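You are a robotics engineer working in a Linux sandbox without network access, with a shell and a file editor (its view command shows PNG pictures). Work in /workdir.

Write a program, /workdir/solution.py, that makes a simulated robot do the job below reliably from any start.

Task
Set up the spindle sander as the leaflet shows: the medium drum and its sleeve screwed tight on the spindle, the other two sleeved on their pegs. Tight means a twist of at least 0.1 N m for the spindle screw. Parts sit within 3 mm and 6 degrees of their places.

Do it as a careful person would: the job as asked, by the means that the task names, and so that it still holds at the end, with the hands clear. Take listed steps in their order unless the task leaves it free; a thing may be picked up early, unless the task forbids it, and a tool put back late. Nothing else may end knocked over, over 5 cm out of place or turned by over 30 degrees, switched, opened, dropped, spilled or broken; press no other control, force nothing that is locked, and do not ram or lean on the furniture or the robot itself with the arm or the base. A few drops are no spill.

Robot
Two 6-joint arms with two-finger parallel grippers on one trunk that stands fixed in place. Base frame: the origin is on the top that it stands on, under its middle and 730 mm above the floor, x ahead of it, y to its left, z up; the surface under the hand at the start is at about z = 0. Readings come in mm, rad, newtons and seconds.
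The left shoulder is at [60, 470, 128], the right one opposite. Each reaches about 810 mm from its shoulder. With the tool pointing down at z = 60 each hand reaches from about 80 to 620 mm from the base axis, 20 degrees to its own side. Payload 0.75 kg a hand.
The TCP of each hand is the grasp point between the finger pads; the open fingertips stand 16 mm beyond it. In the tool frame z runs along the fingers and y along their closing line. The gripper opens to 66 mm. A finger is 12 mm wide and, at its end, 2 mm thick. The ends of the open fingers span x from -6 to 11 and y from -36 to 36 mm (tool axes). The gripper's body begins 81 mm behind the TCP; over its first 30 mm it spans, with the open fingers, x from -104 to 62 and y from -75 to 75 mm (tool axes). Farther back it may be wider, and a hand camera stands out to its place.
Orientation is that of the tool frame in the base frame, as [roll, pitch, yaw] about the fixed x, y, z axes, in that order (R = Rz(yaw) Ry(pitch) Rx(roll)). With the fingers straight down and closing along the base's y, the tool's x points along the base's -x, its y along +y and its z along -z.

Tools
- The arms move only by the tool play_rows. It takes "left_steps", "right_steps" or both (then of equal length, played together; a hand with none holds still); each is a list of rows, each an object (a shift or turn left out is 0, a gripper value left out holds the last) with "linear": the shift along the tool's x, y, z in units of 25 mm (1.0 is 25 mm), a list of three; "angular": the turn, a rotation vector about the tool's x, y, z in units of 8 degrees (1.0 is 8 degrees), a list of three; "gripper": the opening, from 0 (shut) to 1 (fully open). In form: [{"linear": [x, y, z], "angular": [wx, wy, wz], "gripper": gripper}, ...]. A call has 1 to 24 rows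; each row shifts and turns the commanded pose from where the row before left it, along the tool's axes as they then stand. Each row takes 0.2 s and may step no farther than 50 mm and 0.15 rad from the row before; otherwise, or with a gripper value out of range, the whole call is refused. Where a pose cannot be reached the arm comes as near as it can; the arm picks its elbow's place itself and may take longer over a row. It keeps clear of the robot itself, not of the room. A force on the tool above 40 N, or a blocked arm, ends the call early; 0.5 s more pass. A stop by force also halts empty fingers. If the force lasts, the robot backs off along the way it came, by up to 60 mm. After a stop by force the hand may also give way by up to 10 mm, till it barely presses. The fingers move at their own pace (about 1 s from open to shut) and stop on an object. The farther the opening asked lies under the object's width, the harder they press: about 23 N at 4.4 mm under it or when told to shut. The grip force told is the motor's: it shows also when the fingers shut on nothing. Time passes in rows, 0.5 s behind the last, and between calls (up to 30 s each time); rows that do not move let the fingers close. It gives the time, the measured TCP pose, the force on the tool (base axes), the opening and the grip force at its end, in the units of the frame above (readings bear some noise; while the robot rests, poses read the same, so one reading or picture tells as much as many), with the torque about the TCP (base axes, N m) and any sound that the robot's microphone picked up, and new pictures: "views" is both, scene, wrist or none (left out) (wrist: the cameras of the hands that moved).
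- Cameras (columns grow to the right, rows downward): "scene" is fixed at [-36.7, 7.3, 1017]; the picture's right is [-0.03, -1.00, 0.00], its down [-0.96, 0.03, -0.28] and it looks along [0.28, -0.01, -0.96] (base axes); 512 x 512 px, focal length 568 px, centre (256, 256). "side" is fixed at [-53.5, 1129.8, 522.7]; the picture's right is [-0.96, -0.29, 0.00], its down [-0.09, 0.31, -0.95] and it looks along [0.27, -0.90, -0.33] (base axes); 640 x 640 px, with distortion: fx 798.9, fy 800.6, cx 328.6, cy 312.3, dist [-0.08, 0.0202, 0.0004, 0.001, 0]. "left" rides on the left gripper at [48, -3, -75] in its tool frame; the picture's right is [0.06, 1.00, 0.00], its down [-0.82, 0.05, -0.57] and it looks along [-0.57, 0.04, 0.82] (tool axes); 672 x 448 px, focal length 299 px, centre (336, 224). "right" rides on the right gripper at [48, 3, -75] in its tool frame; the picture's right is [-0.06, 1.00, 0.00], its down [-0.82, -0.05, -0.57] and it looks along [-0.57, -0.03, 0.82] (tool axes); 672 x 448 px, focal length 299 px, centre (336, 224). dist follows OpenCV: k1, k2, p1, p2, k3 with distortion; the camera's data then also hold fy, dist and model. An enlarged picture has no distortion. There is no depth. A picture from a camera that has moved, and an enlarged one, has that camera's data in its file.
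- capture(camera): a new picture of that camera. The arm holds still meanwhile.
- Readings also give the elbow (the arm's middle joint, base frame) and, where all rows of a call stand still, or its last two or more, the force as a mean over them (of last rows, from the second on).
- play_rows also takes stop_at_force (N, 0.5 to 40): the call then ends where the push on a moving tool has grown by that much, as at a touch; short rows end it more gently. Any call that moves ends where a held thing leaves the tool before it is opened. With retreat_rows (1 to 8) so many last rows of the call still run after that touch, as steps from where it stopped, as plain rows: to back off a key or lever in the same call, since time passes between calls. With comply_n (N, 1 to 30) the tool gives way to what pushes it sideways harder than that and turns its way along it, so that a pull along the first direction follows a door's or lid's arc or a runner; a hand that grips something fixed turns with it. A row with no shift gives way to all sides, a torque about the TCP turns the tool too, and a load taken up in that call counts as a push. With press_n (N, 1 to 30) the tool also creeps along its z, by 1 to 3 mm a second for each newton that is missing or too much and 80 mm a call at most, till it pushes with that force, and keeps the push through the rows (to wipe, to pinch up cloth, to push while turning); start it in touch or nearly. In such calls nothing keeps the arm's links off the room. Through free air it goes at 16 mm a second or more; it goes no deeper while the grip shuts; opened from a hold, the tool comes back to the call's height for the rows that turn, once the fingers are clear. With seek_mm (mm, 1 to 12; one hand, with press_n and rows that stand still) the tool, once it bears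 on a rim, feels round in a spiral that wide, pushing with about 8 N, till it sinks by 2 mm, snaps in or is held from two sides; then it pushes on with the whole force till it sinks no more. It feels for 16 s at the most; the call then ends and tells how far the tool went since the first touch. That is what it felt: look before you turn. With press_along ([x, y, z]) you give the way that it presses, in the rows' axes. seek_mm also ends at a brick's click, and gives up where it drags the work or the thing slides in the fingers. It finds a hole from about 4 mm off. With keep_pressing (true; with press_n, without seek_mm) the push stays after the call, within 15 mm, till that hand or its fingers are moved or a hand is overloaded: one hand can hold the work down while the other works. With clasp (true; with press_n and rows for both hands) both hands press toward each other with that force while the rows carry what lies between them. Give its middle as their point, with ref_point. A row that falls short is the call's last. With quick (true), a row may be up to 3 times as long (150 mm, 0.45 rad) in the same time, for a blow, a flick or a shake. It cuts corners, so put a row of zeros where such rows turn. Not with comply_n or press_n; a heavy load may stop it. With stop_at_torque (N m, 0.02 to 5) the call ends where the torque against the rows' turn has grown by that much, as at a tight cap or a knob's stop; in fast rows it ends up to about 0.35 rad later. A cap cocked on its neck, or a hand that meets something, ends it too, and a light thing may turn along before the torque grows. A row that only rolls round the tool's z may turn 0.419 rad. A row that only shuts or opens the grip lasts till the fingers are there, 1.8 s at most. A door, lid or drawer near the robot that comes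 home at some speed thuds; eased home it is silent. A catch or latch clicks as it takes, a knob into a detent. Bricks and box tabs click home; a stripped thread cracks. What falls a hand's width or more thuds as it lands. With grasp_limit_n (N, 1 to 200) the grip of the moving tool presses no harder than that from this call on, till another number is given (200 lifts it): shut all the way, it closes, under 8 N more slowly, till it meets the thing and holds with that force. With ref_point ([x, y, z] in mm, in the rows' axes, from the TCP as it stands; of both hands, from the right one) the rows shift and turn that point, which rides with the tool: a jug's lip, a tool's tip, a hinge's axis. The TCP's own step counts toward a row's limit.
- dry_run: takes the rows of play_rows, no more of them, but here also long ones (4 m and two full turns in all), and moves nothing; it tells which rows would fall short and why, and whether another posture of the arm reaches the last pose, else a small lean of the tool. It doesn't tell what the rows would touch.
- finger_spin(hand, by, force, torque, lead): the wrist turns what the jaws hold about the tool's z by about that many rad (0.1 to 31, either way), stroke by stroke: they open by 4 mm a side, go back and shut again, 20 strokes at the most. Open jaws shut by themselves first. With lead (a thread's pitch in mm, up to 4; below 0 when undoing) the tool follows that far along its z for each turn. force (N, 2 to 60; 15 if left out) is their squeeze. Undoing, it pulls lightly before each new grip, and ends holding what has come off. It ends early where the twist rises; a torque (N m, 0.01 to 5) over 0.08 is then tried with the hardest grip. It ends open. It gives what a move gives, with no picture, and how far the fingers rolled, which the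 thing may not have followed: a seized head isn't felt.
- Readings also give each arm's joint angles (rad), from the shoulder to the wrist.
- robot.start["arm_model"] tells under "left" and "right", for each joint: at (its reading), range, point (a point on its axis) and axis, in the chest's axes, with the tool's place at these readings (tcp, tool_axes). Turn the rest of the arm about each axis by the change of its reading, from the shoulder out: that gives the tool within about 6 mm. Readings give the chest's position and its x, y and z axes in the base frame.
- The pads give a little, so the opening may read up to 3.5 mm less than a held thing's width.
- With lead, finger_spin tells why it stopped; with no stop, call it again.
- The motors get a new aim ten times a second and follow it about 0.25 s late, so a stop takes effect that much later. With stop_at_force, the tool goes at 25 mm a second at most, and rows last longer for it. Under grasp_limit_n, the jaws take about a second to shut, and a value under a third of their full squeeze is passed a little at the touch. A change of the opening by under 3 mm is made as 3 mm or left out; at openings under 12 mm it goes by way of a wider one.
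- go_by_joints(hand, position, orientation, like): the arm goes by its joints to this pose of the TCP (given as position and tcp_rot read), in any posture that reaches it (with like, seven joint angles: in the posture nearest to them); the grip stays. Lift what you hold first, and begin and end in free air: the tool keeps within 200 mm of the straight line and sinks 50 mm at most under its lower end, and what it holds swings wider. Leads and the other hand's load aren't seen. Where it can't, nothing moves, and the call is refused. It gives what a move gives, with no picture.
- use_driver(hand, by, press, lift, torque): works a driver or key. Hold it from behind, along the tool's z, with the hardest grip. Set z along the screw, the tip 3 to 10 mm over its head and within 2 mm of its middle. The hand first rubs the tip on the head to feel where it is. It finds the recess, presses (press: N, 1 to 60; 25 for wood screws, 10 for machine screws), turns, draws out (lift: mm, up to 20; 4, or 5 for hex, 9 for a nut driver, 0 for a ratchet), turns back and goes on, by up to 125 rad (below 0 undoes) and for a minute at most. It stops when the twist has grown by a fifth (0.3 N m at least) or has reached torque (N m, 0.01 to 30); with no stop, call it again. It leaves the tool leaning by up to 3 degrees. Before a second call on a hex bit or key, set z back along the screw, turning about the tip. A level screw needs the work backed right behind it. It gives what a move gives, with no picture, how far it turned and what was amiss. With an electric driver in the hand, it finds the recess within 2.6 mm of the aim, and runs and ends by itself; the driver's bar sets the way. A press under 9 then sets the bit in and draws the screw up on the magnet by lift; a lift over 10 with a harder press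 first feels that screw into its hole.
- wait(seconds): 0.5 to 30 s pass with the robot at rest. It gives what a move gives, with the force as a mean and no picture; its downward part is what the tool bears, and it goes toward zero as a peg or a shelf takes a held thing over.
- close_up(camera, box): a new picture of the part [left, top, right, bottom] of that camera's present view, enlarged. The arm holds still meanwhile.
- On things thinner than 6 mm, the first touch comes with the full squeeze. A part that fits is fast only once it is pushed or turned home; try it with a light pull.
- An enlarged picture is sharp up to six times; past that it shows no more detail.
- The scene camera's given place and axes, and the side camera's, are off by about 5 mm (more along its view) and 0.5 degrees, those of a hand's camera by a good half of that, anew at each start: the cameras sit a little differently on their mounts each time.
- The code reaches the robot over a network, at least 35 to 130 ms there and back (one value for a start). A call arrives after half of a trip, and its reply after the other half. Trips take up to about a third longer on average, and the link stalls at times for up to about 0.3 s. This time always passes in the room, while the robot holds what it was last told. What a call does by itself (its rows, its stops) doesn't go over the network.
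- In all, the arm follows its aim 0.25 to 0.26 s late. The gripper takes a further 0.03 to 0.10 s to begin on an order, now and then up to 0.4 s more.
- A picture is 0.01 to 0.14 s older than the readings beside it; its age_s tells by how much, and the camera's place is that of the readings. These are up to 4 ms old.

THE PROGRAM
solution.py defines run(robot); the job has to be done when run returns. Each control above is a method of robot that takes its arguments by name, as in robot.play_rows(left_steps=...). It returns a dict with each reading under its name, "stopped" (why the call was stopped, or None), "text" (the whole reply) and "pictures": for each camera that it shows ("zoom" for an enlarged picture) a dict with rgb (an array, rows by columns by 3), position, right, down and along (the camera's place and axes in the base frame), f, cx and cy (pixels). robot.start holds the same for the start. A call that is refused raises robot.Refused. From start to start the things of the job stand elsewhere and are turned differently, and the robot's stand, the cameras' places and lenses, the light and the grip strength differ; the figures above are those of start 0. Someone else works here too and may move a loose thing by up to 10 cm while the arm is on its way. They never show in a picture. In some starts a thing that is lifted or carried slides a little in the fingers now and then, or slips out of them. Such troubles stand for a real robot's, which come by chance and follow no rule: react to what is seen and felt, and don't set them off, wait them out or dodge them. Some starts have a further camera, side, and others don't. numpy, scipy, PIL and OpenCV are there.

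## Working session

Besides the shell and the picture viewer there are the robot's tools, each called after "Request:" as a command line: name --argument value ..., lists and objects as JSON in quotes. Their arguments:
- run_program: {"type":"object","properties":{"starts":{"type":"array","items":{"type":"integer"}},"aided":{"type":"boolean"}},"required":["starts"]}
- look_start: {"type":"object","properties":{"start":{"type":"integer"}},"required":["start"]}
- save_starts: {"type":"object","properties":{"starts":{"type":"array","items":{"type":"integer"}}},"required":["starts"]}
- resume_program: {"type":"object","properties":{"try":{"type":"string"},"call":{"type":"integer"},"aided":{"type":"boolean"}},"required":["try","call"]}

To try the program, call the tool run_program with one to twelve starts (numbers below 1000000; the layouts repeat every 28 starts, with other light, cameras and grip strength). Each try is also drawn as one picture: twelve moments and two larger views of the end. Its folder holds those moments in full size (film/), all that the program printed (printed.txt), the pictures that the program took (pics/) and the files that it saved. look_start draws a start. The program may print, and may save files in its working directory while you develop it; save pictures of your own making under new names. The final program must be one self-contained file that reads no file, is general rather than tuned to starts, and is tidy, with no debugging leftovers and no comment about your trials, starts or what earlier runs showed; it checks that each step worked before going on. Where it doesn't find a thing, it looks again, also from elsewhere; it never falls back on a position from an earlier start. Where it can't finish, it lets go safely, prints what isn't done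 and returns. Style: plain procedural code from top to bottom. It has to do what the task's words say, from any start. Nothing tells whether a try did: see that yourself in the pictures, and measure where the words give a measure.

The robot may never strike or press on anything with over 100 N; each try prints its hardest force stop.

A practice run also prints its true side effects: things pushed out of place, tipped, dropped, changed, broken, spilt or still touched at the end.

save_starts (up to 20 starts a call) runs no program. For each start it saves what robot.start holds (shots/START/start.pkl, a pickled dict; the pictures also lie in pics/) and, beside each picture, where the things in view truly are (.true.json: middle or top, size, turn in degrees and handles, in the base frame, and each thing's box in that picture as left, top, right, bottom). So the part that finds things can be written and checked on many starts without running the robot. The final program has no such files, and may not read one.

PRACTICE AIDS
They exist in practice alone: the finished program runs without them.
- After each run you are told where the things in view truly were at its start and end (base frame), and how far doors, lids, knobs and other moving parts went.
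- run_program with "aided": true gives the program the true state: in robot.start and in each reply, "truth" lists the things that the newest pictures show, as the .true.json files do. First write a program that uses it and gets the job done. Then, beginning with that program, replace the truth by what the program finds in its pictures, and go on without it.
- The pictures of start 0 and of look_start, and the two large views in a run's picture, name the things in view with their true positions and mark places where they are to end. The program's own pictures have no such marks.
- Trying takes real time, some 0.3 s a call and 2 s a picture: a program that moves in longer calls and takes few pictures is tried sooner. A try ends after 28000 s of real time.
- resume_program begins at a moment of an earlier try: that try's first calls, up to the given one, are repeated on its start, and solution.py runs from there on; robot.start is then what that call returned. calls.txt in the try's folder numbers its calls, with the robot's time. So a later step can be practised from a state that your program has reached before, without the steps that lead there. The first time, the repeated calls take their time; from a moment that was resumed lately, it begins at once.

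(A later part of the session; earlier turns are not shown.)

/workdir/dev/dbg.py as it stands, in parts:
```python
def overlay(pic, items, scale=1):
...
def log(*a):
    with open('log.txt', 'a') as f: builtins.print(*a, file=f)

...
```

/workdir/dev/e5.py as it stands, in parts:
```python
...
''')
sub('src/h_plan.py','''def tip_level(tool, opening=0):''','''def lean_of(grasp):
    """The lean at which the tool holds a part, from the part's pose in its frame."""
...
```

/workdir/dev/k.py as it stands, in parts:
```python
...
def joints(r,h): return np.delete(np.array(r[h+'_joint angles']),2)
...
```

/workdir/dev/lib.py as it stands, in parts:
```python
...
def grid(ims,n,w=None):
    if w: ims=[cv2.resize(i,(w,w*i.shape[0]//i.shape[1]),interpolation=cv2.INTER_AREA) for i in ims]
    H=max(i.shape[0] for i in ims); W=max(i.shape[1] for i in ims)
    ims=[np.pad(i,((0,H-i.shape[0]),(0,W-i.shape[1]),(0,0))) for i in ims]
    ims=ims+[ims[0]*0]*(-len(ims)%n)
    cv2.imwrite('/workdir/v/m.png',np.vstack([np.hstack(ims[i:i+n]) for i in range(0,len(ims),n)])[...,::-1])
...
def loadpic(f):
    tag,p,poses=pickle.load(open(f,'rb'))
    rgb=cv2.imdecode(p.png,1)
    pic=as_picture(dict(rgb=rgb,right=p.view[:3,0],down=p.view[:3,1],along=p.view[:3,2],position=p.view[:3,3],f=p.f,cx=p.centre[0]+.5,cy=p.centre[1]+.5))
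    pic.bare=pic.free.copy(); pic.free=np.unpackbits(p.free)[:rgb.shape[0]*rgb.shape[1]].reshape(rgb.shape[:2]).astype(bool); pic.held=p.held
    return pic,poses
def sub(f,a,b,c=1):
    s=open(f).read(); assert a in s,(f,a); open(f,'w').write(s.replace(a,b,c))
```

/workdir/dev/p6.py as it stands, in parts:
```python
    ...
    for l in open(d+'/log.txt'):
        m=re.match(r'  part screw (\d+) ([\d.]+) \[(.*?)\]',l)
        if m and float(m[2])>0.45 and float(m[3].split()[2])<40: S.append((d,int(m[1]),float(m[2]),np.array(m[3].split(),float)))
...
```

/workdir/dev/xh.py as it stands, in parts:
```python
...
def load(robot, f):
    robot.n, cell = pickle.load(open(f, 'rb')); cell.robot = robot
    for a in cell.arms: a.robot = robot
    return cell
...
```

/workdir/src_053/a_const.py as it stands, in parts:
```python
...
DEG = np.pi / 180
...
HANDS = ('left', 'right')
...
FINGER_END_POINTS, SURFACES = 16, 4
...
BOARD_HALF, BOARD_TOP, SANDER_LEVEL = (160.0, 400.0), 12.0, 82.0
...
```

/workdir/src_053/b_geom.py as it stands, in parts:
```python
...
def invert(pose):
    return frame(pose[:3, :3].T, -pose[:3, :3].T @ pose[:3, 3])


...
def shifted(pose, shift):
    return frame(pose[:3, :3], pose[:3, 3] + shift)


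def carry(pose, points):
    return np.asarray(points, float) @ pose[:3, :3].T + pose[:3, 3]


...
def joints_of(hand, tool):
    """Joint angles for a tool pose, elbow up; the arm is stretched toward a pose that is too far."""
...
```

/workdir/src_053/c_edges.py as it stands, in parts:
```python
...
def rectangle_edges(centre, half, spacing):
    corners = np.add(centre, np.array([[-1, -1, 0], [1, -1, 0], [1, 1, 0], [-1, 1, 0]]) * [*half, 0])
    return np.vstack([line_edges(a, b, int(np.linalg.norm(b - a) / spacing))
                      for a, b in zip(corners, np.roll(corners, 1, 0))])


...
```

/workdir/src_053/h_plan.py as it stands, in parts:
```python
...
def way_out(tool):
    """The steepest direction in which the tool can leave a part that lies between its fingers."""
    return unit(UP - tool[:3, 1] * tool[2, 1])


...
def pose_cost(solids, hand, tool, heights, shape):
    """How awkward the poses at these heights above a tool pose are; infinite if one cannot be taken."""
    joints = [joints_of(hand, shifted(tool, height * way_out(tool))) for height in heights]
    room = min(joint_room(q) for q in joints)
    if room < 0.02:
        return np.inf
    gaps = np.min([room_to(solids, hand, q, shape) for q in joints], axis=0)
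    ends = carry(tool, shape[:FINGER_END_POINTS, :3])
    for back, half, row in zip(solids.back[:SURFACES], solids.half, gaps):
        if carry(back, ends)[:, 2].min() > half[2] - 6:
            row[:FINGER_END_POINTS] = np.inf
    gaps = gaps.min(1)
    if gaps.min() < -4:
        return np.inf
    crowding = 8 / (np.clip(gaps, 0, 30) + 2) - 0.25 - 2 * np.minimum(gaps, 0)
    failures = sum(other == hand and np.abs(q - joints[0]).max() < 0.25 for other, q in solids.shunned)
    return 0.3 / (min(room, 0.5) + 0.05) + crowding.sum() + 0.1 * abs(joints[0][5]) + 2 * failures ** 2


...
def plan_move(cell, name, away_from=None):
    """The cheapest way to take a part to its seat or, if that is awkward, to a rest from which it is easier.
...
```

```bash
cd /workdir && cat src/c_edges.py; cat dev/xh.py
```

```text
# ---------------------------------------------------------------- outlines: rows of point and tangent

def line_edges(a, b, count):
    a, b = np.array(a, float), np.array(b, float)
    steps = (np.arange(count)[:, None] + 0.5) / count
    return np.c_[a + steps * (b - a), np.tile(unit(b - a), (count, 1))]


def circle_edges(centre, radius, count):
    angles = (np.arange(count) + 0.5) * 2 * np.pi / count
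    c, s = np.cos(angles), np.sin(angles)
    return np.c_[centre + radius * np.c_[c, s, 0 * c], -s, c, 0 * c]


def flank_edges(centre, radius, low, high, eye, count):
    """The two straight sides of an upright cylinder as they show from the eye."""
    dx, dy = eye[0] - centre[0], eye[1] - centre[1]
    if np.hypot(dx, dy) < radius + 1:
        return np.zeros((0, 6))
    angles = np.arctan2(dy, dx) + np.array([-1, 1]) * np.arccos(radius / np.hypot(dx, dy))
    feet = np.array(centre[:2]) + radius * np.c_[np.cos(angles), np.sin(angles)]
    return np.vstack([line_edges([*foot, low], [*foot, high], count) for foot in feet])


def behind_cylinder(points, eye, radius, low, high):
    """Which points an upright cylinder about the z axis hides from the eye."""
    ray = eye - points
    rise = np.where(np.abs(ray[:, 2]) < 1e-6, 1e-6, ray[:, 2])
    ends = np.sort(np.c_[low - points[:, 2], high - points[:, 2]] / rise[:, None], axis=1)
    first, last = np.maximum(ends[:, 0], 0), np.minimum(ends[:, 1], 1)
    nearest = -(points[:, :2] * ray[:, :2]).sum(1) / ((ray[:, :2] ** 2).sum(1) + 1e-9)
    closest = points[:, :2] + np.clip(nearest, first, last)[:, None] * ray[:, :2]
    return (first < last) & (np.linalg.norm(closest, axis=1) < radius)


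def rim_edges(profile, eye, count):
    """Where the circles of a turned profile, given as (radius, z) corners, are outline from the eye."""
    profile = np.array(profile, float)
    faces = np.diff(profile, axis=0)
    found = []
    for (radius, z), before, after in zip(profile[1:-1], faces[:-1], faces[1:]):
        edges = circle_edges([0, 0, z], radius, count)
        ray = eye - edges[:, :3]
        outward = (ray[:, :2] * edges[:, :2]).sum(1) / radius
        facing = [face[1] * outward - face[0] * ray[:, 2] for face in (before, after)]
        found.append(edges[facing[0] * facing[1] < 0])
    return np.vstack(found)


def screw_edges(eye, shank=True):
    part = PARTS['screw']
    head = np.vstack([rim_edges([(0, SHANK_LENGTH), (part.r, SHANK_LENGTH), (part.r, part.h - 1.3),
                                 (HEAD_FACE, part.h), (0, part.h)], eye, 28),
                      flank_edges((0, 0), part.r, SHANK_LENGTH, part.h - 1.3, eye, 2)])
    if eye[2] > part.h + 0.25 * np.hypot(*eye[:2]):
        face = circle_edges([0, 0, part.h], HEAD_FACE, 22)
        head = np.vstack([head, face[face[:, :2] @ eye[:2] > 0], circle_edges([0, 0, part.h], HEAD_RECESS, 16)])
    if not shank:
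        return head
    shank = np.vstack([rim_edges([(0, 0), (SHANK_RADIUS - part.rim, 0), (SHANK_RADIUS, part.rim),
                                  (SHANK_RADIUS, SHANK_LENGTH)], eye, 24),
                       flank_edges((0, 0), SHANK_RADIUS, 1, SHANK_LENGTH - 0.5, eye, 16)])
    return np.vstack([shank[~behind_cylinder(shank[:, :3], eye, part.r + 0.2, SHANK_LENGTH, part.h)],
                      head[~behind_cylinder(head[:, :3], eye, SHANK_RADIUS + 0.2, 0, SHANK_LENGTH)]])


def part_edges(name, eye):
    """A part's outline and the mouth of its bore as they show from the eye, in the part's frame."""
    if name == 'screw':
        return screw_edges(eye)
    p = PARTS[name]
    edges = [rim_edges([(0, 0), (p.r - p.rim, 0), (p.r, p.rim), (p.r, p.h - p.rim), (p.r - p.rim, p.h), (0, p.h)],
                       eye, 56),
             flank_edges((0, 0), p.r, p.rim, p.h - p.rim, eye, max(1, int(p.h / 4)))]
    if not -5 < eye[2] < p.h + 5:
        near, far = (p.h - p.mouth, p.mouth) if eye[2] > 0 else (p.mouth, p.h - p.mouth)
        far = DISC_RECESS if name == 'clamp disc' else far
        bore = circle_edges([0, 0, far], p.bore, int(20 + p.bore))
        through = bore[:, :2] + (eye[:2] - bore[:, :2]) * (near - far) / (eye[2] - far)
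        edges += [circle_edges([0, 0, near], p.bore, int(12 + p.bore)),
                  bore[np.linalg.norm(through, axis=1) < p.bore - 0.5]]
    if p.colour in METALS:
        level = p.h if eye[2] > 0 else 0
        face = circle_edges([0, 0, level], p.r - p.rim, 56)
        if name == 'washer' or np.hypot(*eye[:2]) > 0.22 * abs(eye[2]):
            face = face[face[:, :2] @ eye[:2] > p.r ** 2]
        edges += [face, circle_edges([0, 0, level], p.bore + p.mouth, 16)]
    return np.vstack(edges)


def behind_handle(points, eye):
    """Which points the driver's handle hides from an eye that faces its patch."""
    flat = DRIVER.r - HANDLE_ROUND
    return np.any([behind_cylinder(points - axis, eye - axis, HANDLE_ROUND + 0.3, HANDLE_LOW + 5, DRIVER.h)
                   for axis in np.linspace([flat, -flat, 0], [flat, flat, 0], 7)], axis=0)


def driver_edges(eye, lowest=0, patched=True):
    """The driver's outline above a level, as it shows from an eye on its x side, which may bear a patch."""
    flat, low, high = DRIVER.r - HANDLE_ROUND, HANDLE_LOW + HANDLE_ROUND, DRIVER.h - HANDLE_ROUND
    sides = np.vstack([flank_edges((x, y), HANDLE_ROUND, low, high, eye, 20)
                       for x in (-flat, flat) for y in (-flat, flat)])
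    bearing = (sides[:, 1] - eye[1]) / (eye[0] - sides[:, 0])
    edges = [sides[(bearing > bearing.max() - 1e-9) | (bearing < bearing.min() + 1e-9)]]
    for z, outward in ((low, -1), (high, 1)):
        corner = np.array([flat if outward * (eye[2] - z) < HANDLE_ROUND else -flat, 0, z])
        ray = unit((eye - corner) * [1, 0, 1])
        end = corner + outward * HANDLE_ROUND * np.array([-ray[2], 0, ray[0]])
        edges.append(line_edges(end - [0, flat, 0], end + [0, flat, 0], 14))
    if patched:
        patch = [(DRIVER.r + 0.3, side * PATCH_HALF, z)
                 for side, z in ((-1, PATCH_LOW), (1, PATCH_LOW), (1, PATCH_TOP), (-1, PATCH_TOP))]
        edges += [line_edges(a, b, 14) for a, b in zip(patch, np.roll(patch, 1, 0))]
    rims = np.vstack([circle_edges([0, 0, NOSE_LOW], NOSE_RADIUS, 40), circle_edges([0, 0, POINT_TOP], BIT_RADIUS, 20)])
    shaft = np.vstack([flank_edges((0, 0), SHAFT_RADIUS, BIT_TOP, NOSE_LOW, eye, 24),
                       flank_edges((0, 0), BIT_RADIUS, POINT_TOP + 2, BIT_TOP, eye, 6)])
    shaft = shaft[~behind_cylinder(shaft[:, :3], eye, NOSE_RADIUS + 0.5, NOSE_LOW, low)]
    below = np.vstack([rims[rims[:, 0] > 0], shaft])
    return np.vstack([*edges, below[(below[:, 2] > lowest) & ~behind_handle(below[:, :3], eye)]])


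def handle_outline(lowest, patched):
    """The driver's outline about the place where it is gripped."""
    middle = DRIVER.grip * UP
    return lambda eye: driver_edges(eye + middle, lowest, patched) - np.r_[middle, 0, 0, 0]


def table_levels(slant):
    """The levels at which a side of the table shows an edge when seen at that slant from outside."""
    return [0, TABLE_UNDER] if slant > 0.25 else [0]


def past_table(edges, eye):
    """Those of the sander's edges that its table does not hide from the eye."""
    through = edges[:, :2] + (eye[:2] - edges[:, :2]) * (HOLE_FLOOR / 2 - edges[:, 2:3]) / (eye[2] - edges[:, 2:3])
    return edges[(edges[:, 2] > HOLE_FLOOR / 2) | (np.abs(through) > np.add(TABLE_HALF, 4)).any(1)]


def sander_edges(eye, fitted=(), held=''):
    """The sander's sharp edges that show from the eye with the fitted parts on it, and a held sleeve's drum."""
    a, b = TABLE_HALF
    edges = []
    for s in (-1, 1):
        edges += [line_edges([s * a, -b, z], [s * a, b, z], 24) for z in table_levels((s * eye[0] - a) / eye[2])]
        edges += [line_edges([-a, s * b, z], [a, s * b, z], 24) for z in table_levels((s * eye[1] - b) / eye[2])]
    hole = circle_edges([0, 0, 0], HOLE_RADIUS, 44)
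    edges.append(hole[((eye[:2] - hole[:, :2]) * hole[:, :2]).sum(1) > -HOLE_RADIUS * 35])
    if 'medium drum' not in fitted:
        edges.append(circle_edges([0, 0, SPINDLE_TOP - 0.5], 3.15, 14))
    low = [circle_edges([*LARGE_PEG, PAD_TOP], LARGE_PAD, 36), circle_edges([*SMALL_PEG, PAD_TOP], SMALL_PAD, 26)]
    if eye[0] < PLATE_END:
        low.append(line_edges([PLATE_END, -62, PLATE_TOP - 1.5], [PLATE_END, 62, PLATE_TOP - 1.5], 14))
    for s in (-1, 1):
        if s * eye[1] < PLATE_HALF:
            low.append(line_edges([90, s * PLATE_HALF, PLATE_TOP - 1.5], [172, s * PLATE_HALF, PLATE_TOP - 1.5], 9))
    edges = np.vstack(edges + [past_table(np.vstack(low), eye)])
    posts = [((0, 0), SPINDLE_RADIUS, HOLE_FLOOR, SPINDLE_TOP - 3), (LARGE_PEG, SPINDLE_RADIUS, PLATE_TOP, PEG_TOP),
             (SMALL_PEG, SPINDLE_RADIUS, PLATE_TOP, PEG_TOP)]
    posts += [(p.seat[:2], p.r, p.seat[2], p.seat[2] + p.h) for p in map(PARTS.get, fitted) if p.h > 30]
    for (x, y), radius, bottom, top in posts:
        edges = edges[~behind_cylinder(edges[:, :3] - [x, y, 0], eye - [x, y, 0], radius + 1, bottom, top)]
    if held.endswith('sleeve'):
        drum, seat = held.replace('sleeve', 'drum'), PARTS[held].seat
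        edges = np.vstack([edges, past_table(part_edges(drum, eye - seat) + [*seat, 0, 0, 0], eye)])
    return edges


def rectangle_edges(centre, half, spacing):
    corners = np.add(centre, np.array([[-1, -1, 0], [1, -1, 0], [1, 1, 0], [-1, 1, 0]]) * [*half, 0])
    return np.vstack([line_edges(a, b, int(np.linalg.norm(b - a) / spacing))
                      for a, b in zip(corners, np.roll(corners, 1, 0))])


def board_edges(eye):
    """The borders of the board and of the tool block's top, which are the same from any eye above."""
    return np.vstack([rectangle_edges([0, 0, 0], BOARD_HALF, 14),
                      rectangle_edges(TOOL_BLOCK + BLOCK_TOP * UP, BLOCK_HALF, 14)])


def leaflet_edges(eye):
    """The lower part of the leaflet's border, about the middle of its foot."""
    left, right, upward = [0, LEAFLET_HALF, 0], [0, -LEAFLET_HALF, 0], about_y(LEAFLET_LEAN) @ (120 * UP)
    return np.vstack([line_edges(left, right, 40), *(line_edges(end, end + upward, 20) for end in (left, right))])


def finger_corners(opening, side):
    """The line that bounds a finger in its hand's camera: outer edge, tip and inner edge, in tool axes."""
    y = opening / 2 + np.array([15.9, 1.1, 0, 0, 3.5])
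    return np.c_[[13.6, 8, 8, -2, -14.4], side * y, [-13.6, 16.4, 16.4, 16.2, -18.8]]


def finger_edges(opening):
    corners = [finger_corners(opening, side) for side in (-1, 1)]
    return np.vstack([line_edges(c[i], c[i + 1], count) for c in corners for i, count in ((0, 14), (2, 8), (3, 14))])


# ---------------------------------------------------------------- matching outlines to pictures

def project(pic, points):
    """Pixels of points given in the camera's frame."""
    return points[..., :2] / np.maximum(points[..., 2:], 1e-3) * pic.f + pic.centre


def project_edges(pic, pose, edges):
    """Pixels and unit tangents of a thing's edges, for its pose in the camera's frame."""
    pixels = project(pic, carry(pose, edges[:, :3]))
    return pixels, unit(project(pic, carry(pose, edges[:, :3] + 0.1 * edges[:, 3:])) - pixels)


def in_sight(pic, points, held=True):
    """Which points, in the camera's frame, lie in the picture and behind neither fingers nor held part."""
    pixels = np.round(np.clip(project(pic, points), -1e4, 1e4)).astype(int)
    rows, columns = pic.free.shape
    seen = (points[:, 2] > 20) & (pixels >= 0).all(1) & (pixels < [columns, rows]).all(1)
    seen[seen] = pic.free[pixels[seen, 1], pixels[seen, 0]]
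    if held and pic.held is not None:
        part, back = THINGS[pic.held[0]], invert(pic.held[1])
        points, eye = carry(back, points), back[:3, 3]
        seen &= ~behind_cylinder(points, eye, SHAFT_RADIUS + 0.5 if part is DRIVER else part.r + 1.5, -1, part.h + 1)
        if part is DRIVER:
            seen &= ~behind_handle(points, eye)
    return seen


def visible_edges(pic, pose, outline, held=True):
    edges = outline(invert(pose)[:3, 3])
    return edges[in_sight(pic, carry(pose, edges[:, :3]), held)]


def sample(image, pixels):
    return cv2.remap(image, pixels.astype(np.float32), None, cv2.INTER_LINEAR, borderMode=cv2.BORDER_REPLICATE)


def search_across(pic, pixels, tangents, reach):
    """For each pixel the normal, the way along it to the clearest colour step, and that step's size."""
    normals = tangents[:, ::-1] * [1, -1]
    offsets = np.arange(-reach - 1.5, reach + 1.6, 0.5)
    grid = pixels[:, None] + offsets[None, :, None] * normals[:, None]
    profile = sum(sample(pic.image, grid + k * tangents[:, None]) for k in (-1.2, 0, 1.2)) / 3
    step = np.linalg.norm(profile[:, 4:] - profile[:, :-4], axis=2)
    before, here, after = step[:, :-2], step[:, 1:-1], step[:, 2:]
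    offsets = offsets[3:-3]
    peaks = here * (here >= before) * (here >= after)
    best = np.argmax(np.sqrt(peaks) * np.exp(-0.5 * (offsets / reach) ** 2), axis=1)
    a, b, c, size = (values[np.arange(len(best)), best] for values in (before, here, after, peaks))
    return normals, offsets[best] + 0.25 * np.clip((a - c) / np.minimum(a - 2 * b + c, -1e-6), -1, 1), size


def fit_outline(pic, pose, outline, doubt, reaches=(6, 4, 3, 2), held=True):
    """Refines a pose in the camera's frame. doubt gives the leeway of its six numbers, in its own axes.

    Returns the pose, the share of the visible outline that lies on an edge, and how many points do.
    """
    start, share, count = pose, 0.0, 0
    stiffness = np.diag(1 / np.square(doubt))
    for reach in reaches:
        edges = visible_edges(pic, pose, outline, held)
        if len(edges) < 12:
            return pose, 0.0, 0
        pixels, tangents = project_edges(pic, pose, edges)
        normals, offsets, size = search_across(pic, pixels, tangents, reach)
        goal = (pixels * normals).sum(1) + offsets
        trust = np.clip((size - 3) / 12, 0, 1)
        for width in (reach / 2, reach / 3, reach / 4, reach / 4):
            points = carry(pose, edges[:, :3])
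            miss = (project(pic, points) * normals).sum(1) - goal
            depth = points[:, 2:]
            slope = np.c_[normals, -(points[:, :2] * normals).sum(1) / depth[:, 0]] * pic.f / depth @ pose[:3, :3]
            jacobian = np.c_[slope, np.cross(edges[:, :3], slope)]
            weight = trust / (1 + (miss / width) ** 2) ** 2
            strayed = invert(start) @ pose
            pull = stiffness @ np.r_[strayed[:3, 3], turn_vector(strayed[:3, :3])]
            pose = pose @ nudge(-np.linalg.solve(jacobian.T @ (weight[:, None] * jacobian) + stiffness,
                                                 jacobian.T @ (weight * miss) + pull))
        count = int(((np.abs(miss) < 1.0) & (size > 5)).sum())
        share = count / len(edges)
    return pose, share, count


def edge_maps(pic):
    """For eight directions, how clearly the picture shows an edge that runs that way."""
    if pic.maps is None:
        image = cv2.GaussianBlur(pic.image, (0, 0), 1.2)
        across, down = cv2.Sobel(image, -1, 1, 0) / 8, cv2.Sobel(image, -1, 0, 1) / 8
        xx, xy, yy = (across * across).sum(2), (across * down).sum(2), (down * down).sum(2)
        slopes = [np.sqrt(np.maximum(s * s * xx - 2 * s * c * xy + c * c * yy, 0))
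                  for c, s in zip(np.cos(np.arange(8) * np.pi / 8), np.sin(np.arange(8) * np.pi / 8))]
        maps = np.array([np.clip(slopes[i] - slopes[(i + 4) % 8] - 0.5, 0, None) for i in range(8)], np.float32)
        pic.maps = np.pad(maps / (maps + 3) * pic.free, ((0, 0), (1, 1), (1, 1)))
    return pic.maps


def ways_of(tangents):
    """Which of the eight directions each tangent runs in."""
    return np.round(np.arctan2(tangents[:, 1], tangents[:, 0]) / np.pi * 8).astype(int) % 8


def edge_support(pic, pixels, tangents, shifts):
    """The mean edge clarity under the pixels for each of the shifts."""
    maps = edge_maps(pic)
    at = np.round(pixels).astype(int)[None] + shifts[:, None] + 1
    columns, rows = np.clip(at[..., 0], 0, maps.shape[2] - 1), np.clip(at[..., 1], 0, maps.shape[1] - 1)
    return maps[ways_of(tangents)[None], rows, columns].mean(1)


def slide_outline(pic, poses, outline, reach, held=True):
    """Slides each candidate pose over the picture by up to reach pixels; returns the best match."""
    steps = np.arange(-(reach // 2) * 2, reach + 1, 2).astype(int)
    shifts = np.stack(np.meshgrid(steps, steps), -1).reshape(-1, 2)
    best, found = -1.0, poses[0]
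    for pose in poses:
        edges = visible_edges(pic, pose, outline, held)
        if len(edges) < 12:
            continue
        support = edge_support(pic, *project_edges(pic, pose, edges), shifts)
        support *= 1 - 0.1 * (shifts ** 2).sum(1) / reach ** 2
        if support.max() > best:
            middle = carry(pose, edges[:, :3].mean(0))
            moved = middle + np.append(shifts[support.argmax()] * middle[2] / pic.f, 0)
            best, found = support.max(), shifted(pose, moved - middle)
    return found


def variants(pose, centre, scales=(1,), turns=((0, 0, 0),)):
    """A pose moved along the line of sight to its centre and turned about that centre, in its own axes."""
    middle = carry(pose, centre)
    return [shifted(pose @ frame(turn(v), centre - turn(v) @ centre), (scale - 1) * middle)
            for scale in scales for v in turns]


def as_picture(raw):
    """A picture ready for matching, with its camera's pose as told."""
    u, _, v = np.linalg.svd(np.array([raw['right'], raw['down'], raw['along']], float).T)
    rgb = np.ascontiguousarray(raw['rgb'])
    free = np.zeros(rgb.shape[:2], bool)
    free[3:-3, 3:-3] = True
    gain = np.clip(110 / max(np.percentile(rgb, 70), 1), 1, 2.5)
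    return Record(rgb=rgb, image=cv2.GaussianBlur(rgb.astype(np.float32), (0, 0), 0.7) * np.float32(gain),
                  f=raw['f'], centre=np.array([raw['cx'], raw['cy']]) - 0.5, view=frame(u @ v, raw['position']),
                  free=free, held=None, maps=None)


def mask_fingers(pic, mount, opening):
    mask = np.zeros(pic.free.shape, np.uint8)
    for side in (-1, 1):
        c = project(pic, carry(invert(mount), finger_corners(opening, side)))
        below = c[4] + 8 * (c[4] - c[3])
        polygon = np.vstack([c, below, [side * 6000, below[1]], [side * 6000, c[0, 1]]])
        cv2.fillPoly(mask, [polygon.round().astype(np.int32)], 1)
    margin = 2 * int(2 + pic.f / 200) + 1
    pic.free &= cv2.dilate(mask, np.ones((margin, margin), np.uint8)) == 0


def nominal_mount(hand):
    s = SIDE[hand]
    u, _, v = np.linalg.svd(np.array([[0.0597 * s, 0.9982, 0], [-0.8167, 0.0488 * s, -0.575],
                                      [-0.574, 0.0343 * s, 0.818]]).T)
    return frame(u @ v, [47.5, -3.0 * s, -75.3])
import pickle
class Counter:
    def __init__(s, r): s.r = r; s.n = 0; s.start = r.start; s.Refused = r.Refused
    def __getattr__(s, k):
        def f(**kw):
            s.n += 1; return getattr(s.r, k)(**kw)
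        return f
def dump(cell, name):
    global new_arm
    pickle.dump((cell.robot.n, Record(**{**vars(cell), 'robot': None, 'arms': [Record(**{**vars(a), 'robot': None}) for a in cell.arms]})), open(name.replace(' ', '_') + '.pkl', 'wb'))
    log('dump', name, 'call', cell.robot.n)
def load(robot, f):
    robot.n, cell = pickle.load(open(f, 'rb')); cell.robot = robot
    for a in cell.arms: a.robot = robot
    return cell
def dev_start(cell, steps):
    robot = Counter(cell.robot); DBG.t = robot.start['t']; DBG.reply = robot.start
    cell.robot = robot
    for a in cell.arms: a.robot = robot
    if RESUME:
        cell = load(robot, RESUME); last = RESUME.split('/')[-1][:-4].replace('_', ' ')
        steps = steps[steps.index(last) + 1:] if last in steps else steps
    return cell, steps
if RESUME:
    def new_cell(robot): return Record(robot=robot, arms=[])
```

```bash
cd /workdir && cat > dev/be.py <<'E'
from lib import *
ims=[]
for run,ns in (('050_start193',(72,74,82,91)),('053_start205',(67,74,97,103))):
    n,cell=pickle.load(open(f'/workdir/runs/{run}/clamp_disc.pkl','rb'))
    print(run,cell.board[:3,3],np.arctan2(cell.board[1,0],cell.board[0,0])/DEG,cell.scene_shift)
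    for k in ns:
        pic,poses=loadpic(f'/workdir/runs/{run}/d{k:03d}.pkl')
        e=rectangle_edges([0,0,0],BOARD_HALF,1.5)
        e2=rectangle_edges([0,0,-12],BOARD_HALF,1.5)
        ims.append(overlay(pic,[(invert(pic.view)@cell.board,lambda eye:e,False),(invert(pic.view)@cell.board,lambda eye:e2,False)]))
        s=pic.view@poses[0]
        print(k,carry(invert(cell.board),carry(s,[[0,0,0],[0,0,22]])).round(1).tolist())
grid(ims,4,400)
E
cd dev && python3 be.py
```

```text
050_start193 [353.    10.74  12.  ] -0.2347284983761828 [-0.88  4.43  0.  ]
72 [[167.1, -79.3, -9.4], [168.9, -57.6, -6.1]]
74 [[167.2, -79.0, -9.9], [168.8, -57.3, -6.5]]
82 [[168.1, -79.7, -9.1], [168.0, -57.9, -5.9]]
91 [[167.2, -79.2, -10.4], [168.8, -57.5, -7.1]]
053_start205 [339.74  31.75  12.  ] -0.0070707721331283325 [5.16 0.45 0.  ]
67 [[162.7, 304.8, -12.2], [176.8, 321.3, -8.7]]
74 [[163.2, 306.8, -9.1], [178.6, 322.1, -5.9]]
97 [[165.8, 306.8, -15.0], [179.5, 323.7, -11.8]]
103 [[163.9, 305.4, -9.5], [178.0, 322.0, -6.3]]
```

View /workdir/v/m.png

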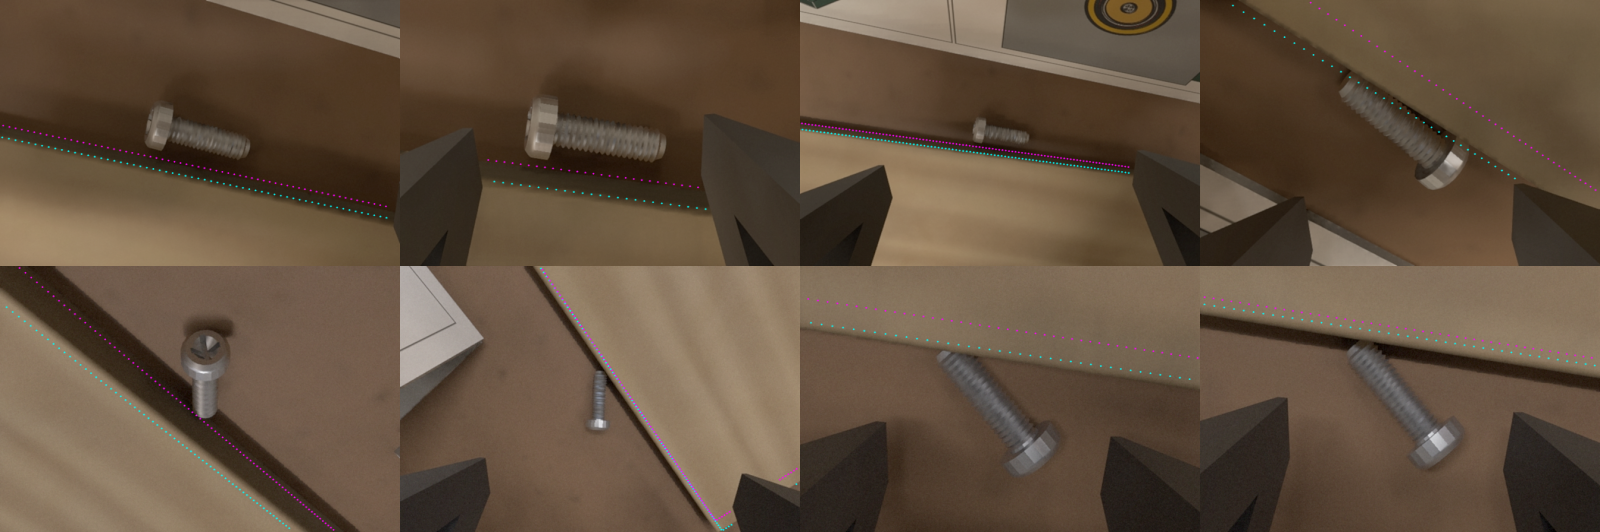

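```bash
cd /workdir && cat > dev/be2.py <<'E'
from lib import *
import re,os
os.chdir('/tmp')
for run in ('050_start193','053_start205'):
    n,cell=pickle.load(open(f'/workdir/runs/{run}/clamp_disc.pkl','rb'))
    t=open(f'/workdir/runs/{run}/log.txt').read()
    t=t[t.index('===== screw 0'):t.index('dump screw')]
    for sec in t.split('===== screw')[1:]:
        ps=re.findall(r'part screw (\d+)',sec); g=re.findall(r'at grasp \[(.*?)\]',sec); pl=re.findall(r'plan screw \S+ (\w+) (\S+)',sec)
        if not g: continue
        pic,poses=loadpic(f'/workdir/runs/{run}/d{int(ps[-1]):03d}.pkl')
        arm=cell.arms[HANDS.index(pl[-1][0])]
        tool=pic.view@invert(arm.mount)
        s=pic.view@poses[0]
        miss=np.array(g[0].split(),float)
        pm=[np.array(x.split(),float) for x in re.findall(r'pick miss \[(.*?)\]',sec)]
        B=invert(cell.board)
        # tool at hover picture; remove first miss
        way=way_out(tool); lat=np.cross(way,tool[:3,1])
        tl=shifted(tool,pm[0][0]*lat+pm[0][1]*tool[:3,1]-miss*[1,1,0])
        tips=carry(B@tl,[[x,y*19,16.2] for y in (-1,1) for x in (-2,8)])
        print(run,pl[-1],'stop',miss[2],'tips x-160',(tips[:,0]-160).round(1),'z dir',(B@tl)[:3,2].round(2),'x dir',(B@tl)[:3,0].round(2),'screw',(carry(B@s,[[0,0,0],[0,0,22]])[:,0]-160).round(1))
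E
cd dev && python3 be2.py; cat ../src/d_arm.py
```

```text
050_start193 ('right', '-12') stop -12.14 tips x-160 [ 1.4 11.   8.3 18. ] z dir [ 0.2   0.06 -0.98] x dir [0.96 0.18 0.2 ] screw [7.2 8.8]
050_start193 ('right', '-12') stop -7.51 tips x-160 [ 2.9 12.4  9.7 19.3] z dir [ 0.23  0.07 -0.97] x dir [0.96 0.17 0.23] screw [7.  8.6]
050_start193 ('right', '-12') stop -11.7 tips x-160 [ 0.1  8.9 16.6 25.4] z dir [ 0.18  0.08 -0.98] x dir [0.88 0.43 0.2 ] screw [6.9 8.5]
050_start193 ('right', '-12') stop -6.92 tips x-160 [ 4.2 13.9 10.8 20.5] z dir [ 0.2   0.04 -0.98] x dir [0.96 0.17 0.21] screw [7.4 9.1]
050_start193 ('right', '-20') stop -13.49 tips x-160 [11.4 20.3 -1.   7.9] z dir [ 0.31 -0.09 -0.95] x dir [ 0.89 -0.31  0.32] screw [7.5 9.2]
050_start193 ('right', '20') stop -13.3 tips x-160 [30.4 23.2  5.9 -1.3] z dir [ 0.26  0.21 -0.94] x dir [-0.72 -0.61 -0.33] screw [7.2 8.8]
050_start193 ('right', '-20') stop -14.0 tips x-160 [11.5 20.4 -1.   7.9] z dir [ 0.31 -0.1  -0.95] x dir [ 0.89 -0.31  0.32] screw [6.8 8.6]
050_start193 ('right', '-12') stop -11.99 tips x-160 [ 2.1 11.8 -0.8  8.9] z dir [ 0.22  0.02 -0.98] x dir [ 0.97 -0.08  0.21] screw [7.1 8.8]
050_start193 ('right', '-12') stop -11.34 tips x-160 [ 0.5  9.3 16.9 25.7] z dir [ 0.19  0.08 -0.98] x dir [0.88 0.42 0.2 ] screw [7.3 9.1]
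050_start193 ('right', '20') stop -11.45 tips x-160 [30.1 22.9  5.3 -1.8] z dir [ 0.26  0.21 -0.94] x dir [-0.71 -0.62 -0.33] screw [7.9 9.6]
050_start193 ('right', '-20') stop -12.31 tips x-160 [10.8 19.8 -1.6  7.4] z dir [ 0.31 -0.1  -0.94] x dir [ 0.89 -0.31  0.33] screw [7.3 9. ]
050_start193 ('right', '20') stop -12.25 tips x-160 [ 5.6 -3.3 18.   9.1] z dir [ 0.32 -0.09 -0.94] x dir [-0.89  0.31 -0.34] screw [8.1 9.6]
050_start193 ('right', '-12') stop -11.39 tips x-160 [ 1.1  9.9 17.7 26.6] z dir [ 0.17  0.08 -0.98] x dir [0.88 0.43 0.19] screw [6.6 8.3]
050_start193 ('right', '-12') stop -1.84 tips x-160 [ 7.  16.6 13.5 23.1] z dir [ 0.22  0.06 -0.97] x dir [0.96 0.16 0.23] screw [7.3 9. ]
050_start193 ('right', '-50') stop 0.13 tips x-160 [-225.  -218.7 -250.7 -244.3] z dir [-0.38  0.35 -0.86] x dir [ 0.64 -0.58 -0.52] screw [-247.9 -231.9]
053_start205 ('left', '-50') stop -7.47 tips x-160 [ 0.2  5.9 28.9 34.6] z dir [-0.32 -0.39 -0.86] x dir [ 0.57  0.64 -0.51] screw [ 3.2 17.4]
053_start205 ('left', '-50') stop -7.09 tips x-160 [ 1.6  7.3 30.3 36. ] z dir [-0.33 -0.39 -0.86] x dir [ 0.56  0.64 -0.52] screw [ 2.4 16.6]
053_start205 ('left', '75') stop -8.74 tips x-160 [37.4 31.   8.   1.7] z dir [-0.06 -0.08 -0.99] x dir [-0.63 -0.77  0.11] screw [ 3.8 17.9]
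053_start205 ('left', '60') stop -7.73 tips x-160 [37.  30.9  8.1  2. ] z dir [-0.22 -0.28 -0.93] x dir [-0.61 -0.71  0.36] screw [ 4.1 18.2]
053_start205 ('left', '-75') stop -11.58 tips x-160 [-0.1  6.4 28.7 35.2] z dir [-0.07 -0.09 -0.99] x dir [ 0.65  0.75 -0.11] screw [ 2.6 16.9]
053_start205 ('left', '75') stop -9.16 tips x-160 [36.2 29.8  7.4  0.9] z dir [-0.07 -0.09 -0.99] x dir [-0.65 -0.75  0.12] screw [ 3.7 17.8]
053_start205 ('left', '90') stop -12.36 tips x-160 [37.1 30.7  8.1  1.7] z dir [ 0.09  0.1  -0.99] x dir [-0.64 -0.76 -0.13] screw [ 3.8 18. ]
053_start205 ('left', '45') stop -6.95 tips x-160 [35.4 30.2  6.4  1.2] z dir [-0.38 -0.45 -0.81] x dir [-0.52 -0.62  0.59] screw [ 3.6 17.7]
053_start205 ('left', '-75') stop -11.88 tips x-160 [-0.3  6.2 28.5 35. ] z dir [-0.07 -0.08 -0.99] x dir [ 0.65  0.75 -0.1 ] screw [ 2.1 16.3]
053_start205 ('left', '0') stop -4.37 tips x-160 [23.9 13.9 20.7 10.8] z dir [-0.  0. -1.] x dir [-1.   -0.08  0.  ] screw [ 5.8 19.5]
053_start205 ('left', '-50') stop -6.43 tips x-160 [ 1.5  7.1 30.3 35.9] z dir [-0.34 -0.39 -0.86] x dir [ 0.56  0.65 -0.51] screw [ 2.9 17.1]
053_start205 ('left', '-12') stop -0.14 tips x-160 [20.6 10.8 17.3  7.6] z dir [-0.2  -0.03 -0.98] x dir [-0.98 -0.08  0.21] screw [ 3.9 18. ]
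053_start205 ('left', '-50') stop -0.69 tips x-160 [-213.9 -205.6 -203.5 -195.3] z dir [-0.49 -0.14 -0.86] x dir [ 0.83  0.23 -0.51] screw [-222.  -201.2]


# ---------------------------------------------------------------- moving an arm

def new_arm(robot, hand):
    """An arm's state. q and aim are joint angles as read and as commanded; offsets make q the true ones."""
    arm = Record(robot=robot, hand=hand, camera=as_picture(robot.start['pictures'][hand]), mount=nominal_mount(hand),
                 offsets=np.zeros(6), trim=np.zeros(6), held=None, grasp=None, adrift=False)
    take_readings(arm, robot.start)
    arm.aim = arm.q.copy()
    return arm


def take_readings(arm, reply):
    DBG.t, DBG.reply = reply['t'], reply  #DBG
    arm.q = np.delete(reply[arm.hand + '_joint angles'], 2)
    arm.width = reply[arm.hand + '_grip_width']
    arm.force = np.array(reply[arm.hand + '_wrist_force'])
    arm.torque = np.array(reply[arm.hand + '_torque'])
    arm.stopped = reply.get('stopped')
    arm.heard = reply.get('text', '').partition('heard:')[2]


def tool_now(arm):
    return tool_of(arm.hand, arm.q + arm.offsets)


def tool_aimed(arm):
    """Where the tool would be if it had followed its last order."""
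    return tool_of(arm.hand, arm.aim - arm.trim + arm.offsets)


def rows_between(a, b):
    """Rows that take the commanded pose from a to b within the limits of a row."""
    step = invert(a) @ b
    spin = turn_vector(step[:3, :3])
    count = int(max(np.linalg.norm(step[:3, 3]) / 49, np.linalg.norm(spin) / 0.148)) + 1
    return [{'linear': (turn(spin * i / count).T @ step[:3, 3] / count / 25).tolist(),
             'angular': (spin / count / DEG / 8).tolist()} for i in range(count)]


def follow(arm, path, opening=None, **options):
    """Moves through a list of true joint vectors. Returns whether the move ran to its end."""
    rows = []
    for q in path:
        aim = q - arm.offsets + arm.trim
        rows += rows_between(tool_of(arm.hand, arm.aim), tool_of(arm.hand, aim))
        arm.aim = aim
    if opening is not None:
        rows[0]['gripper'] = float(np.clip(opening / FULL_OPENING, 0, 1))
    for first in range(0, len(rows), 24):
        take_readings(arm, arm.robot.play_rows(**{arm.hand + '_steps': rows[first:first + 24]}, **options))
        if arm.stopped:
            log('STOP', DBG.t, arm.hand, arm.stopped)  #DBG
            arm.aim, arm.adrift = arm.q.copy(), True
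            return False
    return True


def eased(length, step):
    """Fractions of a way in steps of at most the given size, slower at both ends."""
    ramp = np.linspace(0, 1, int(1.35 * length / step) + 2)[1:]
    return ramp - 0.35 * np.sin(2 * np.pi * ramp) / (2 * np.pi)


def straight_path(hand, start, goal, step):
    spin, shift = turn_vector(start[:3, :3].T @ goal[:3, :3]), goal[:3, 3] - start[:3, 3]
    return [joints_of(hand, frame(start[:3, :3] @ turn(f * spin), start[:3, 3] + f * shift))
            for f in eased(max(np.linalg.norm(shift), 200 * np.linalg.norm(spin)), step)]


def joint_path(corners, step):
    """Eased steps through the corners of a way in joint space."""
    corners = np.array(corners)
    marks = np.r_[0, np.cumsum(np.linalg.norm(np.diff(corners, axis=0) * JOINT_SWEEP, axis=1) + 1e-6)]
    return np.transpose([np.interp(eased(marks[-1], step) * marks[-1], marks, joint) for joint in corners.T])


def go_straight(arm, goal, step=20, **options):
    return follow(arm, straight_path(arm.hand, tool_aimed(arm), goal, step), **options)


def come_down(arm, goal, gain=0.7):
    """Reaches a pose in free air and learns how far the joints lag there. Returns whether it got there.

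    Each joint arrives from beyond the play of its friction, and in the direction that it needs to go on
    downward. That makes the lag repeatable.
    """
    q, above = joints_of(arm.hand, goal), shifted(goal, 20 * UP)
    back = joints_of(arm.hand, above) - q
    back = np.where(np.abs(back) > 0.008, np.sign(back), np.sign(RUN_UP)) * np.clip(np.abs(back), np.abs(RUN_UP), 0.12)
    start = tool_aimed(arm)
    if np.linalg.norm(start[:3, 3] - goal[:3, 3]) > 36:
        path = straight_path(arm.hand, start, above, 18)
    else:
        path = [(arm.aim - arm.trim + arm.offsets + q + back) / 2]
    path += [q + share * back for share in (1, 1, 0.85, 0.55, 0.25, 0.07, 0)]
    if joint_room(q) < -0.06 or not follow(arm, path):
        log('REFUSE', joint_room(q))  #DBG
        return False
    if np.abs(arm.aim - arm.q).max() > 0.12:
        log('ADRIFT down', (arm.aim - arm.q) / DEG)  #DBG
        arm.aim, arm.adrift = arm.q.copy(), True
        return False
    arm.trim = np.clip(arm.trim + gain * (arm.aim - arm.trim - arm.q), -0.06, 0.06)
    return True


def set_opening(arm, opening, **options):
    rows = [{'gripper': float(np.clip(opening / FULL_OPENING, 0, 1))}, {}]
    take_readings(arm, arm.robot.play_rows(**{arm.hand + '_steps': rows}, **options))


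def settle(arm, aim):
    """Orders the arm by its joints to a pose close by in free air, so that its commanded pose is known again."""
    tool = tool_of(arm.hand, aim)
    angles = Rotation.from_matrix(tool[:3, :3]).as_euler('xyz')
    try:
        take_readings(arm, arm.robot.go_by_joints(hand=arm.hand, position=tool[:3, 3].tolist(),
                                                  orientation=angles.tolist(), like=np.insert(aim, 2, 0).tolist()))
    except arm.robot.Refused:
        log('SETTLE REFUSED')  #DBG
        aim = arm.q
    arm.aim, arm.adrift = aim.copy(), False
```

```bash
cd /workdir && python3 - <<'E'
import sys; sys.path.insert(0,'dev')
from ed import sub
sub('src/h_plan.py', """    gaps = gaps.min(1)
    if gaps.min() < -4:
        return np.inf
    crowding = 8 / (np.clip(gaps, 0, 30) + 2) - 0.25 - 2 * np.minimum(gaps, 0)
    failures = sum(other == hand and np.abs(q - joints[0]).max() < 0.25 for other, q in solids.shunned)
    return 0.3 / (min(room, 0.5) + 0.05) + crowding.sum() + 0.1 * abs(joints[0][5]) + 2 * failures ** 2
""", """    ledge, gaps = gaps[:SURFACES, :FINGER_END_POINTS // 2].min(), gaps.min(1)
    if gaps.min() < -4:
        return np.inf
    crowding = np.sum(8 / (np.clip(gaps, 0, 30) + 2) - 0.25 - 2 * np.minimum(gaps, 0)) + 3 * max(6.5 - ledge, 0)
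    failures = sum(other == hand and np.abs(q - joints[0]).max() < 0.25 for other, q in solids.shunned)
    return 0.3 / (min(room, 0.5) + 0.05) + crowding + 0.1 * abs(joints[0][5]) + 2 * failures ** 2
""")
E
cat > dev/be3.py <<'E'
from lib import *
import re,os,time
os.chdir('/tmp')
for run,k in (('050_start193',74),('053_start205',69),('048_start177',76)):
    n,cell=pickle.load(open(f'/workdir/runs/{run}/clamp_disc.pkl','rb'))
    pic,poses=loadpic(f'/workdir/runs/{run}/d{k:03d}.pkl')
    cell.parts['screw']=s=pic.view@poses[0]; cell.shunned=[]
    if not hasattr(cell,'driver'): cell.driver=cell.stand
    B=invert(cell.board)
    print(run,'leaflet',None if cell.leaflet is None else (B@cell.leaflet)[:3,3],'screw',(carry(B@s,[[0,0,0],[0,0,22]])[:,0]-160).round(1))
    for i in range(5):
        t=time.time()
        plan=plan_move(cell,'screw')
        tl=plan.tool
        tips=carry(B@tl,[[x,y*19,16.2] for y in (-1,1) for x in (-2,8)])
        print('  ',round(plan.cost,1),plan.arm.hand,round(plan.lean/DEG),plan.rest is not None,'tips',(tips[:,0]-160).round(1),'z',(B@tl)[:3,2].round(2),'x',(B@tl)[:3,0].round(2),round(time.time()-t,1))
        cell.shunned.append((plan.arm.hand,joints_of(plan.arm.hand,tl)))
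E
cd dev && python3 be3.py
```

```text
050_start193 leaflet [202.24   7.54 -11.15] screw [7.2 8.8]
   38.0 right -12 True tips [ 3.7 13.4 10.8 20.4] z [ 0.2   0.04 -0.98] x [0.96 0.18 0.21] 2.9
   40.0 right -12 True tips [ 3.7 13.4 10.8 20.4] z [ 0.2   0.04 -0.98] x [0.96 0.18 0.21] 3.0
   46.0 right -12 True tips [ 3.7 13.4 10.8 20.4] z [ 0.2   0.04 -0.98] x [0.96 0.18 0.21] 3.0
   54.7 right -12 True tips [-0.9  7.9 15.6 24.4] z [ 0.19  0.09 -0.98] x [0.88 0.42 0.21] 2.8
   56.0 right -12 True tips [ 3.7 13.4 10.8 20.4] z [ 0.2   0.04 -0.98] x [0.96 0.18 0.21] 2.9
053_start205 leaflet [194.1   59.35 -15.75] screw [ 3.2 17.4]
   19.0 left 0 True tips [20.8 10.8 18.   8. ] z [ 0.  0. -1.] x [-1.   -0.07 -0.  ] 4.9
   20.0 left -12 True tips [19.9 10.2 17.1  7.4] z [-0.21 -0.02 -0.98] x [-0.98 -0.07  0.21] 4.6
   20.3 left 12 True tips [21.3 11.5 18.5  8.7] z [ 0.21  0.02 -0.98] x [-0.98 -0.07 -0.21] 4.5
   20.9 left 0 True tips [ 8.  18.  10.8 20.8] z [-0. -0. -1.] x [ 1.    0.07 -0.  ] 4.6
   21.0 left 0 True tips [20.8 10.8 18.   8. ] z [ 0.  0. -1.] x [-1.   -0.07 -0.  ] 4.2
048_start177 leaflet [193.58  56.76 -11.52] screw [ 1.6 15.6]
   20.6 left 0 True tips [19.2  9.3 16.2  6.2] z [ 0.  0. -1.] x [-1.   -0.08 -0.  ] 4.8
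   22.2 left 12 True tips [19.7 10.  16.6  6.9] z [ 0.21  0.02 -0.98] x [-0.97 -0.08 -0.21] 4.7
   22.6 left 0 True tips [19.2  9.3 16.2  6.2] z [ 0.  0. -1.] x [-1.   -0.08 -0.  ] 4.8
   23.4 left -12 True tips [18.4  8.6 15.3  5.6] z [-0.21 -0.02 -0.98] x [-0.97 -0.08  0.21] 4.3
   24.2 left 0 True tips [ 6.2 16.2  9.3 19.2] z [-0. -0. -1.] x [ 1.    0.08 -0.  ] 4.7
```

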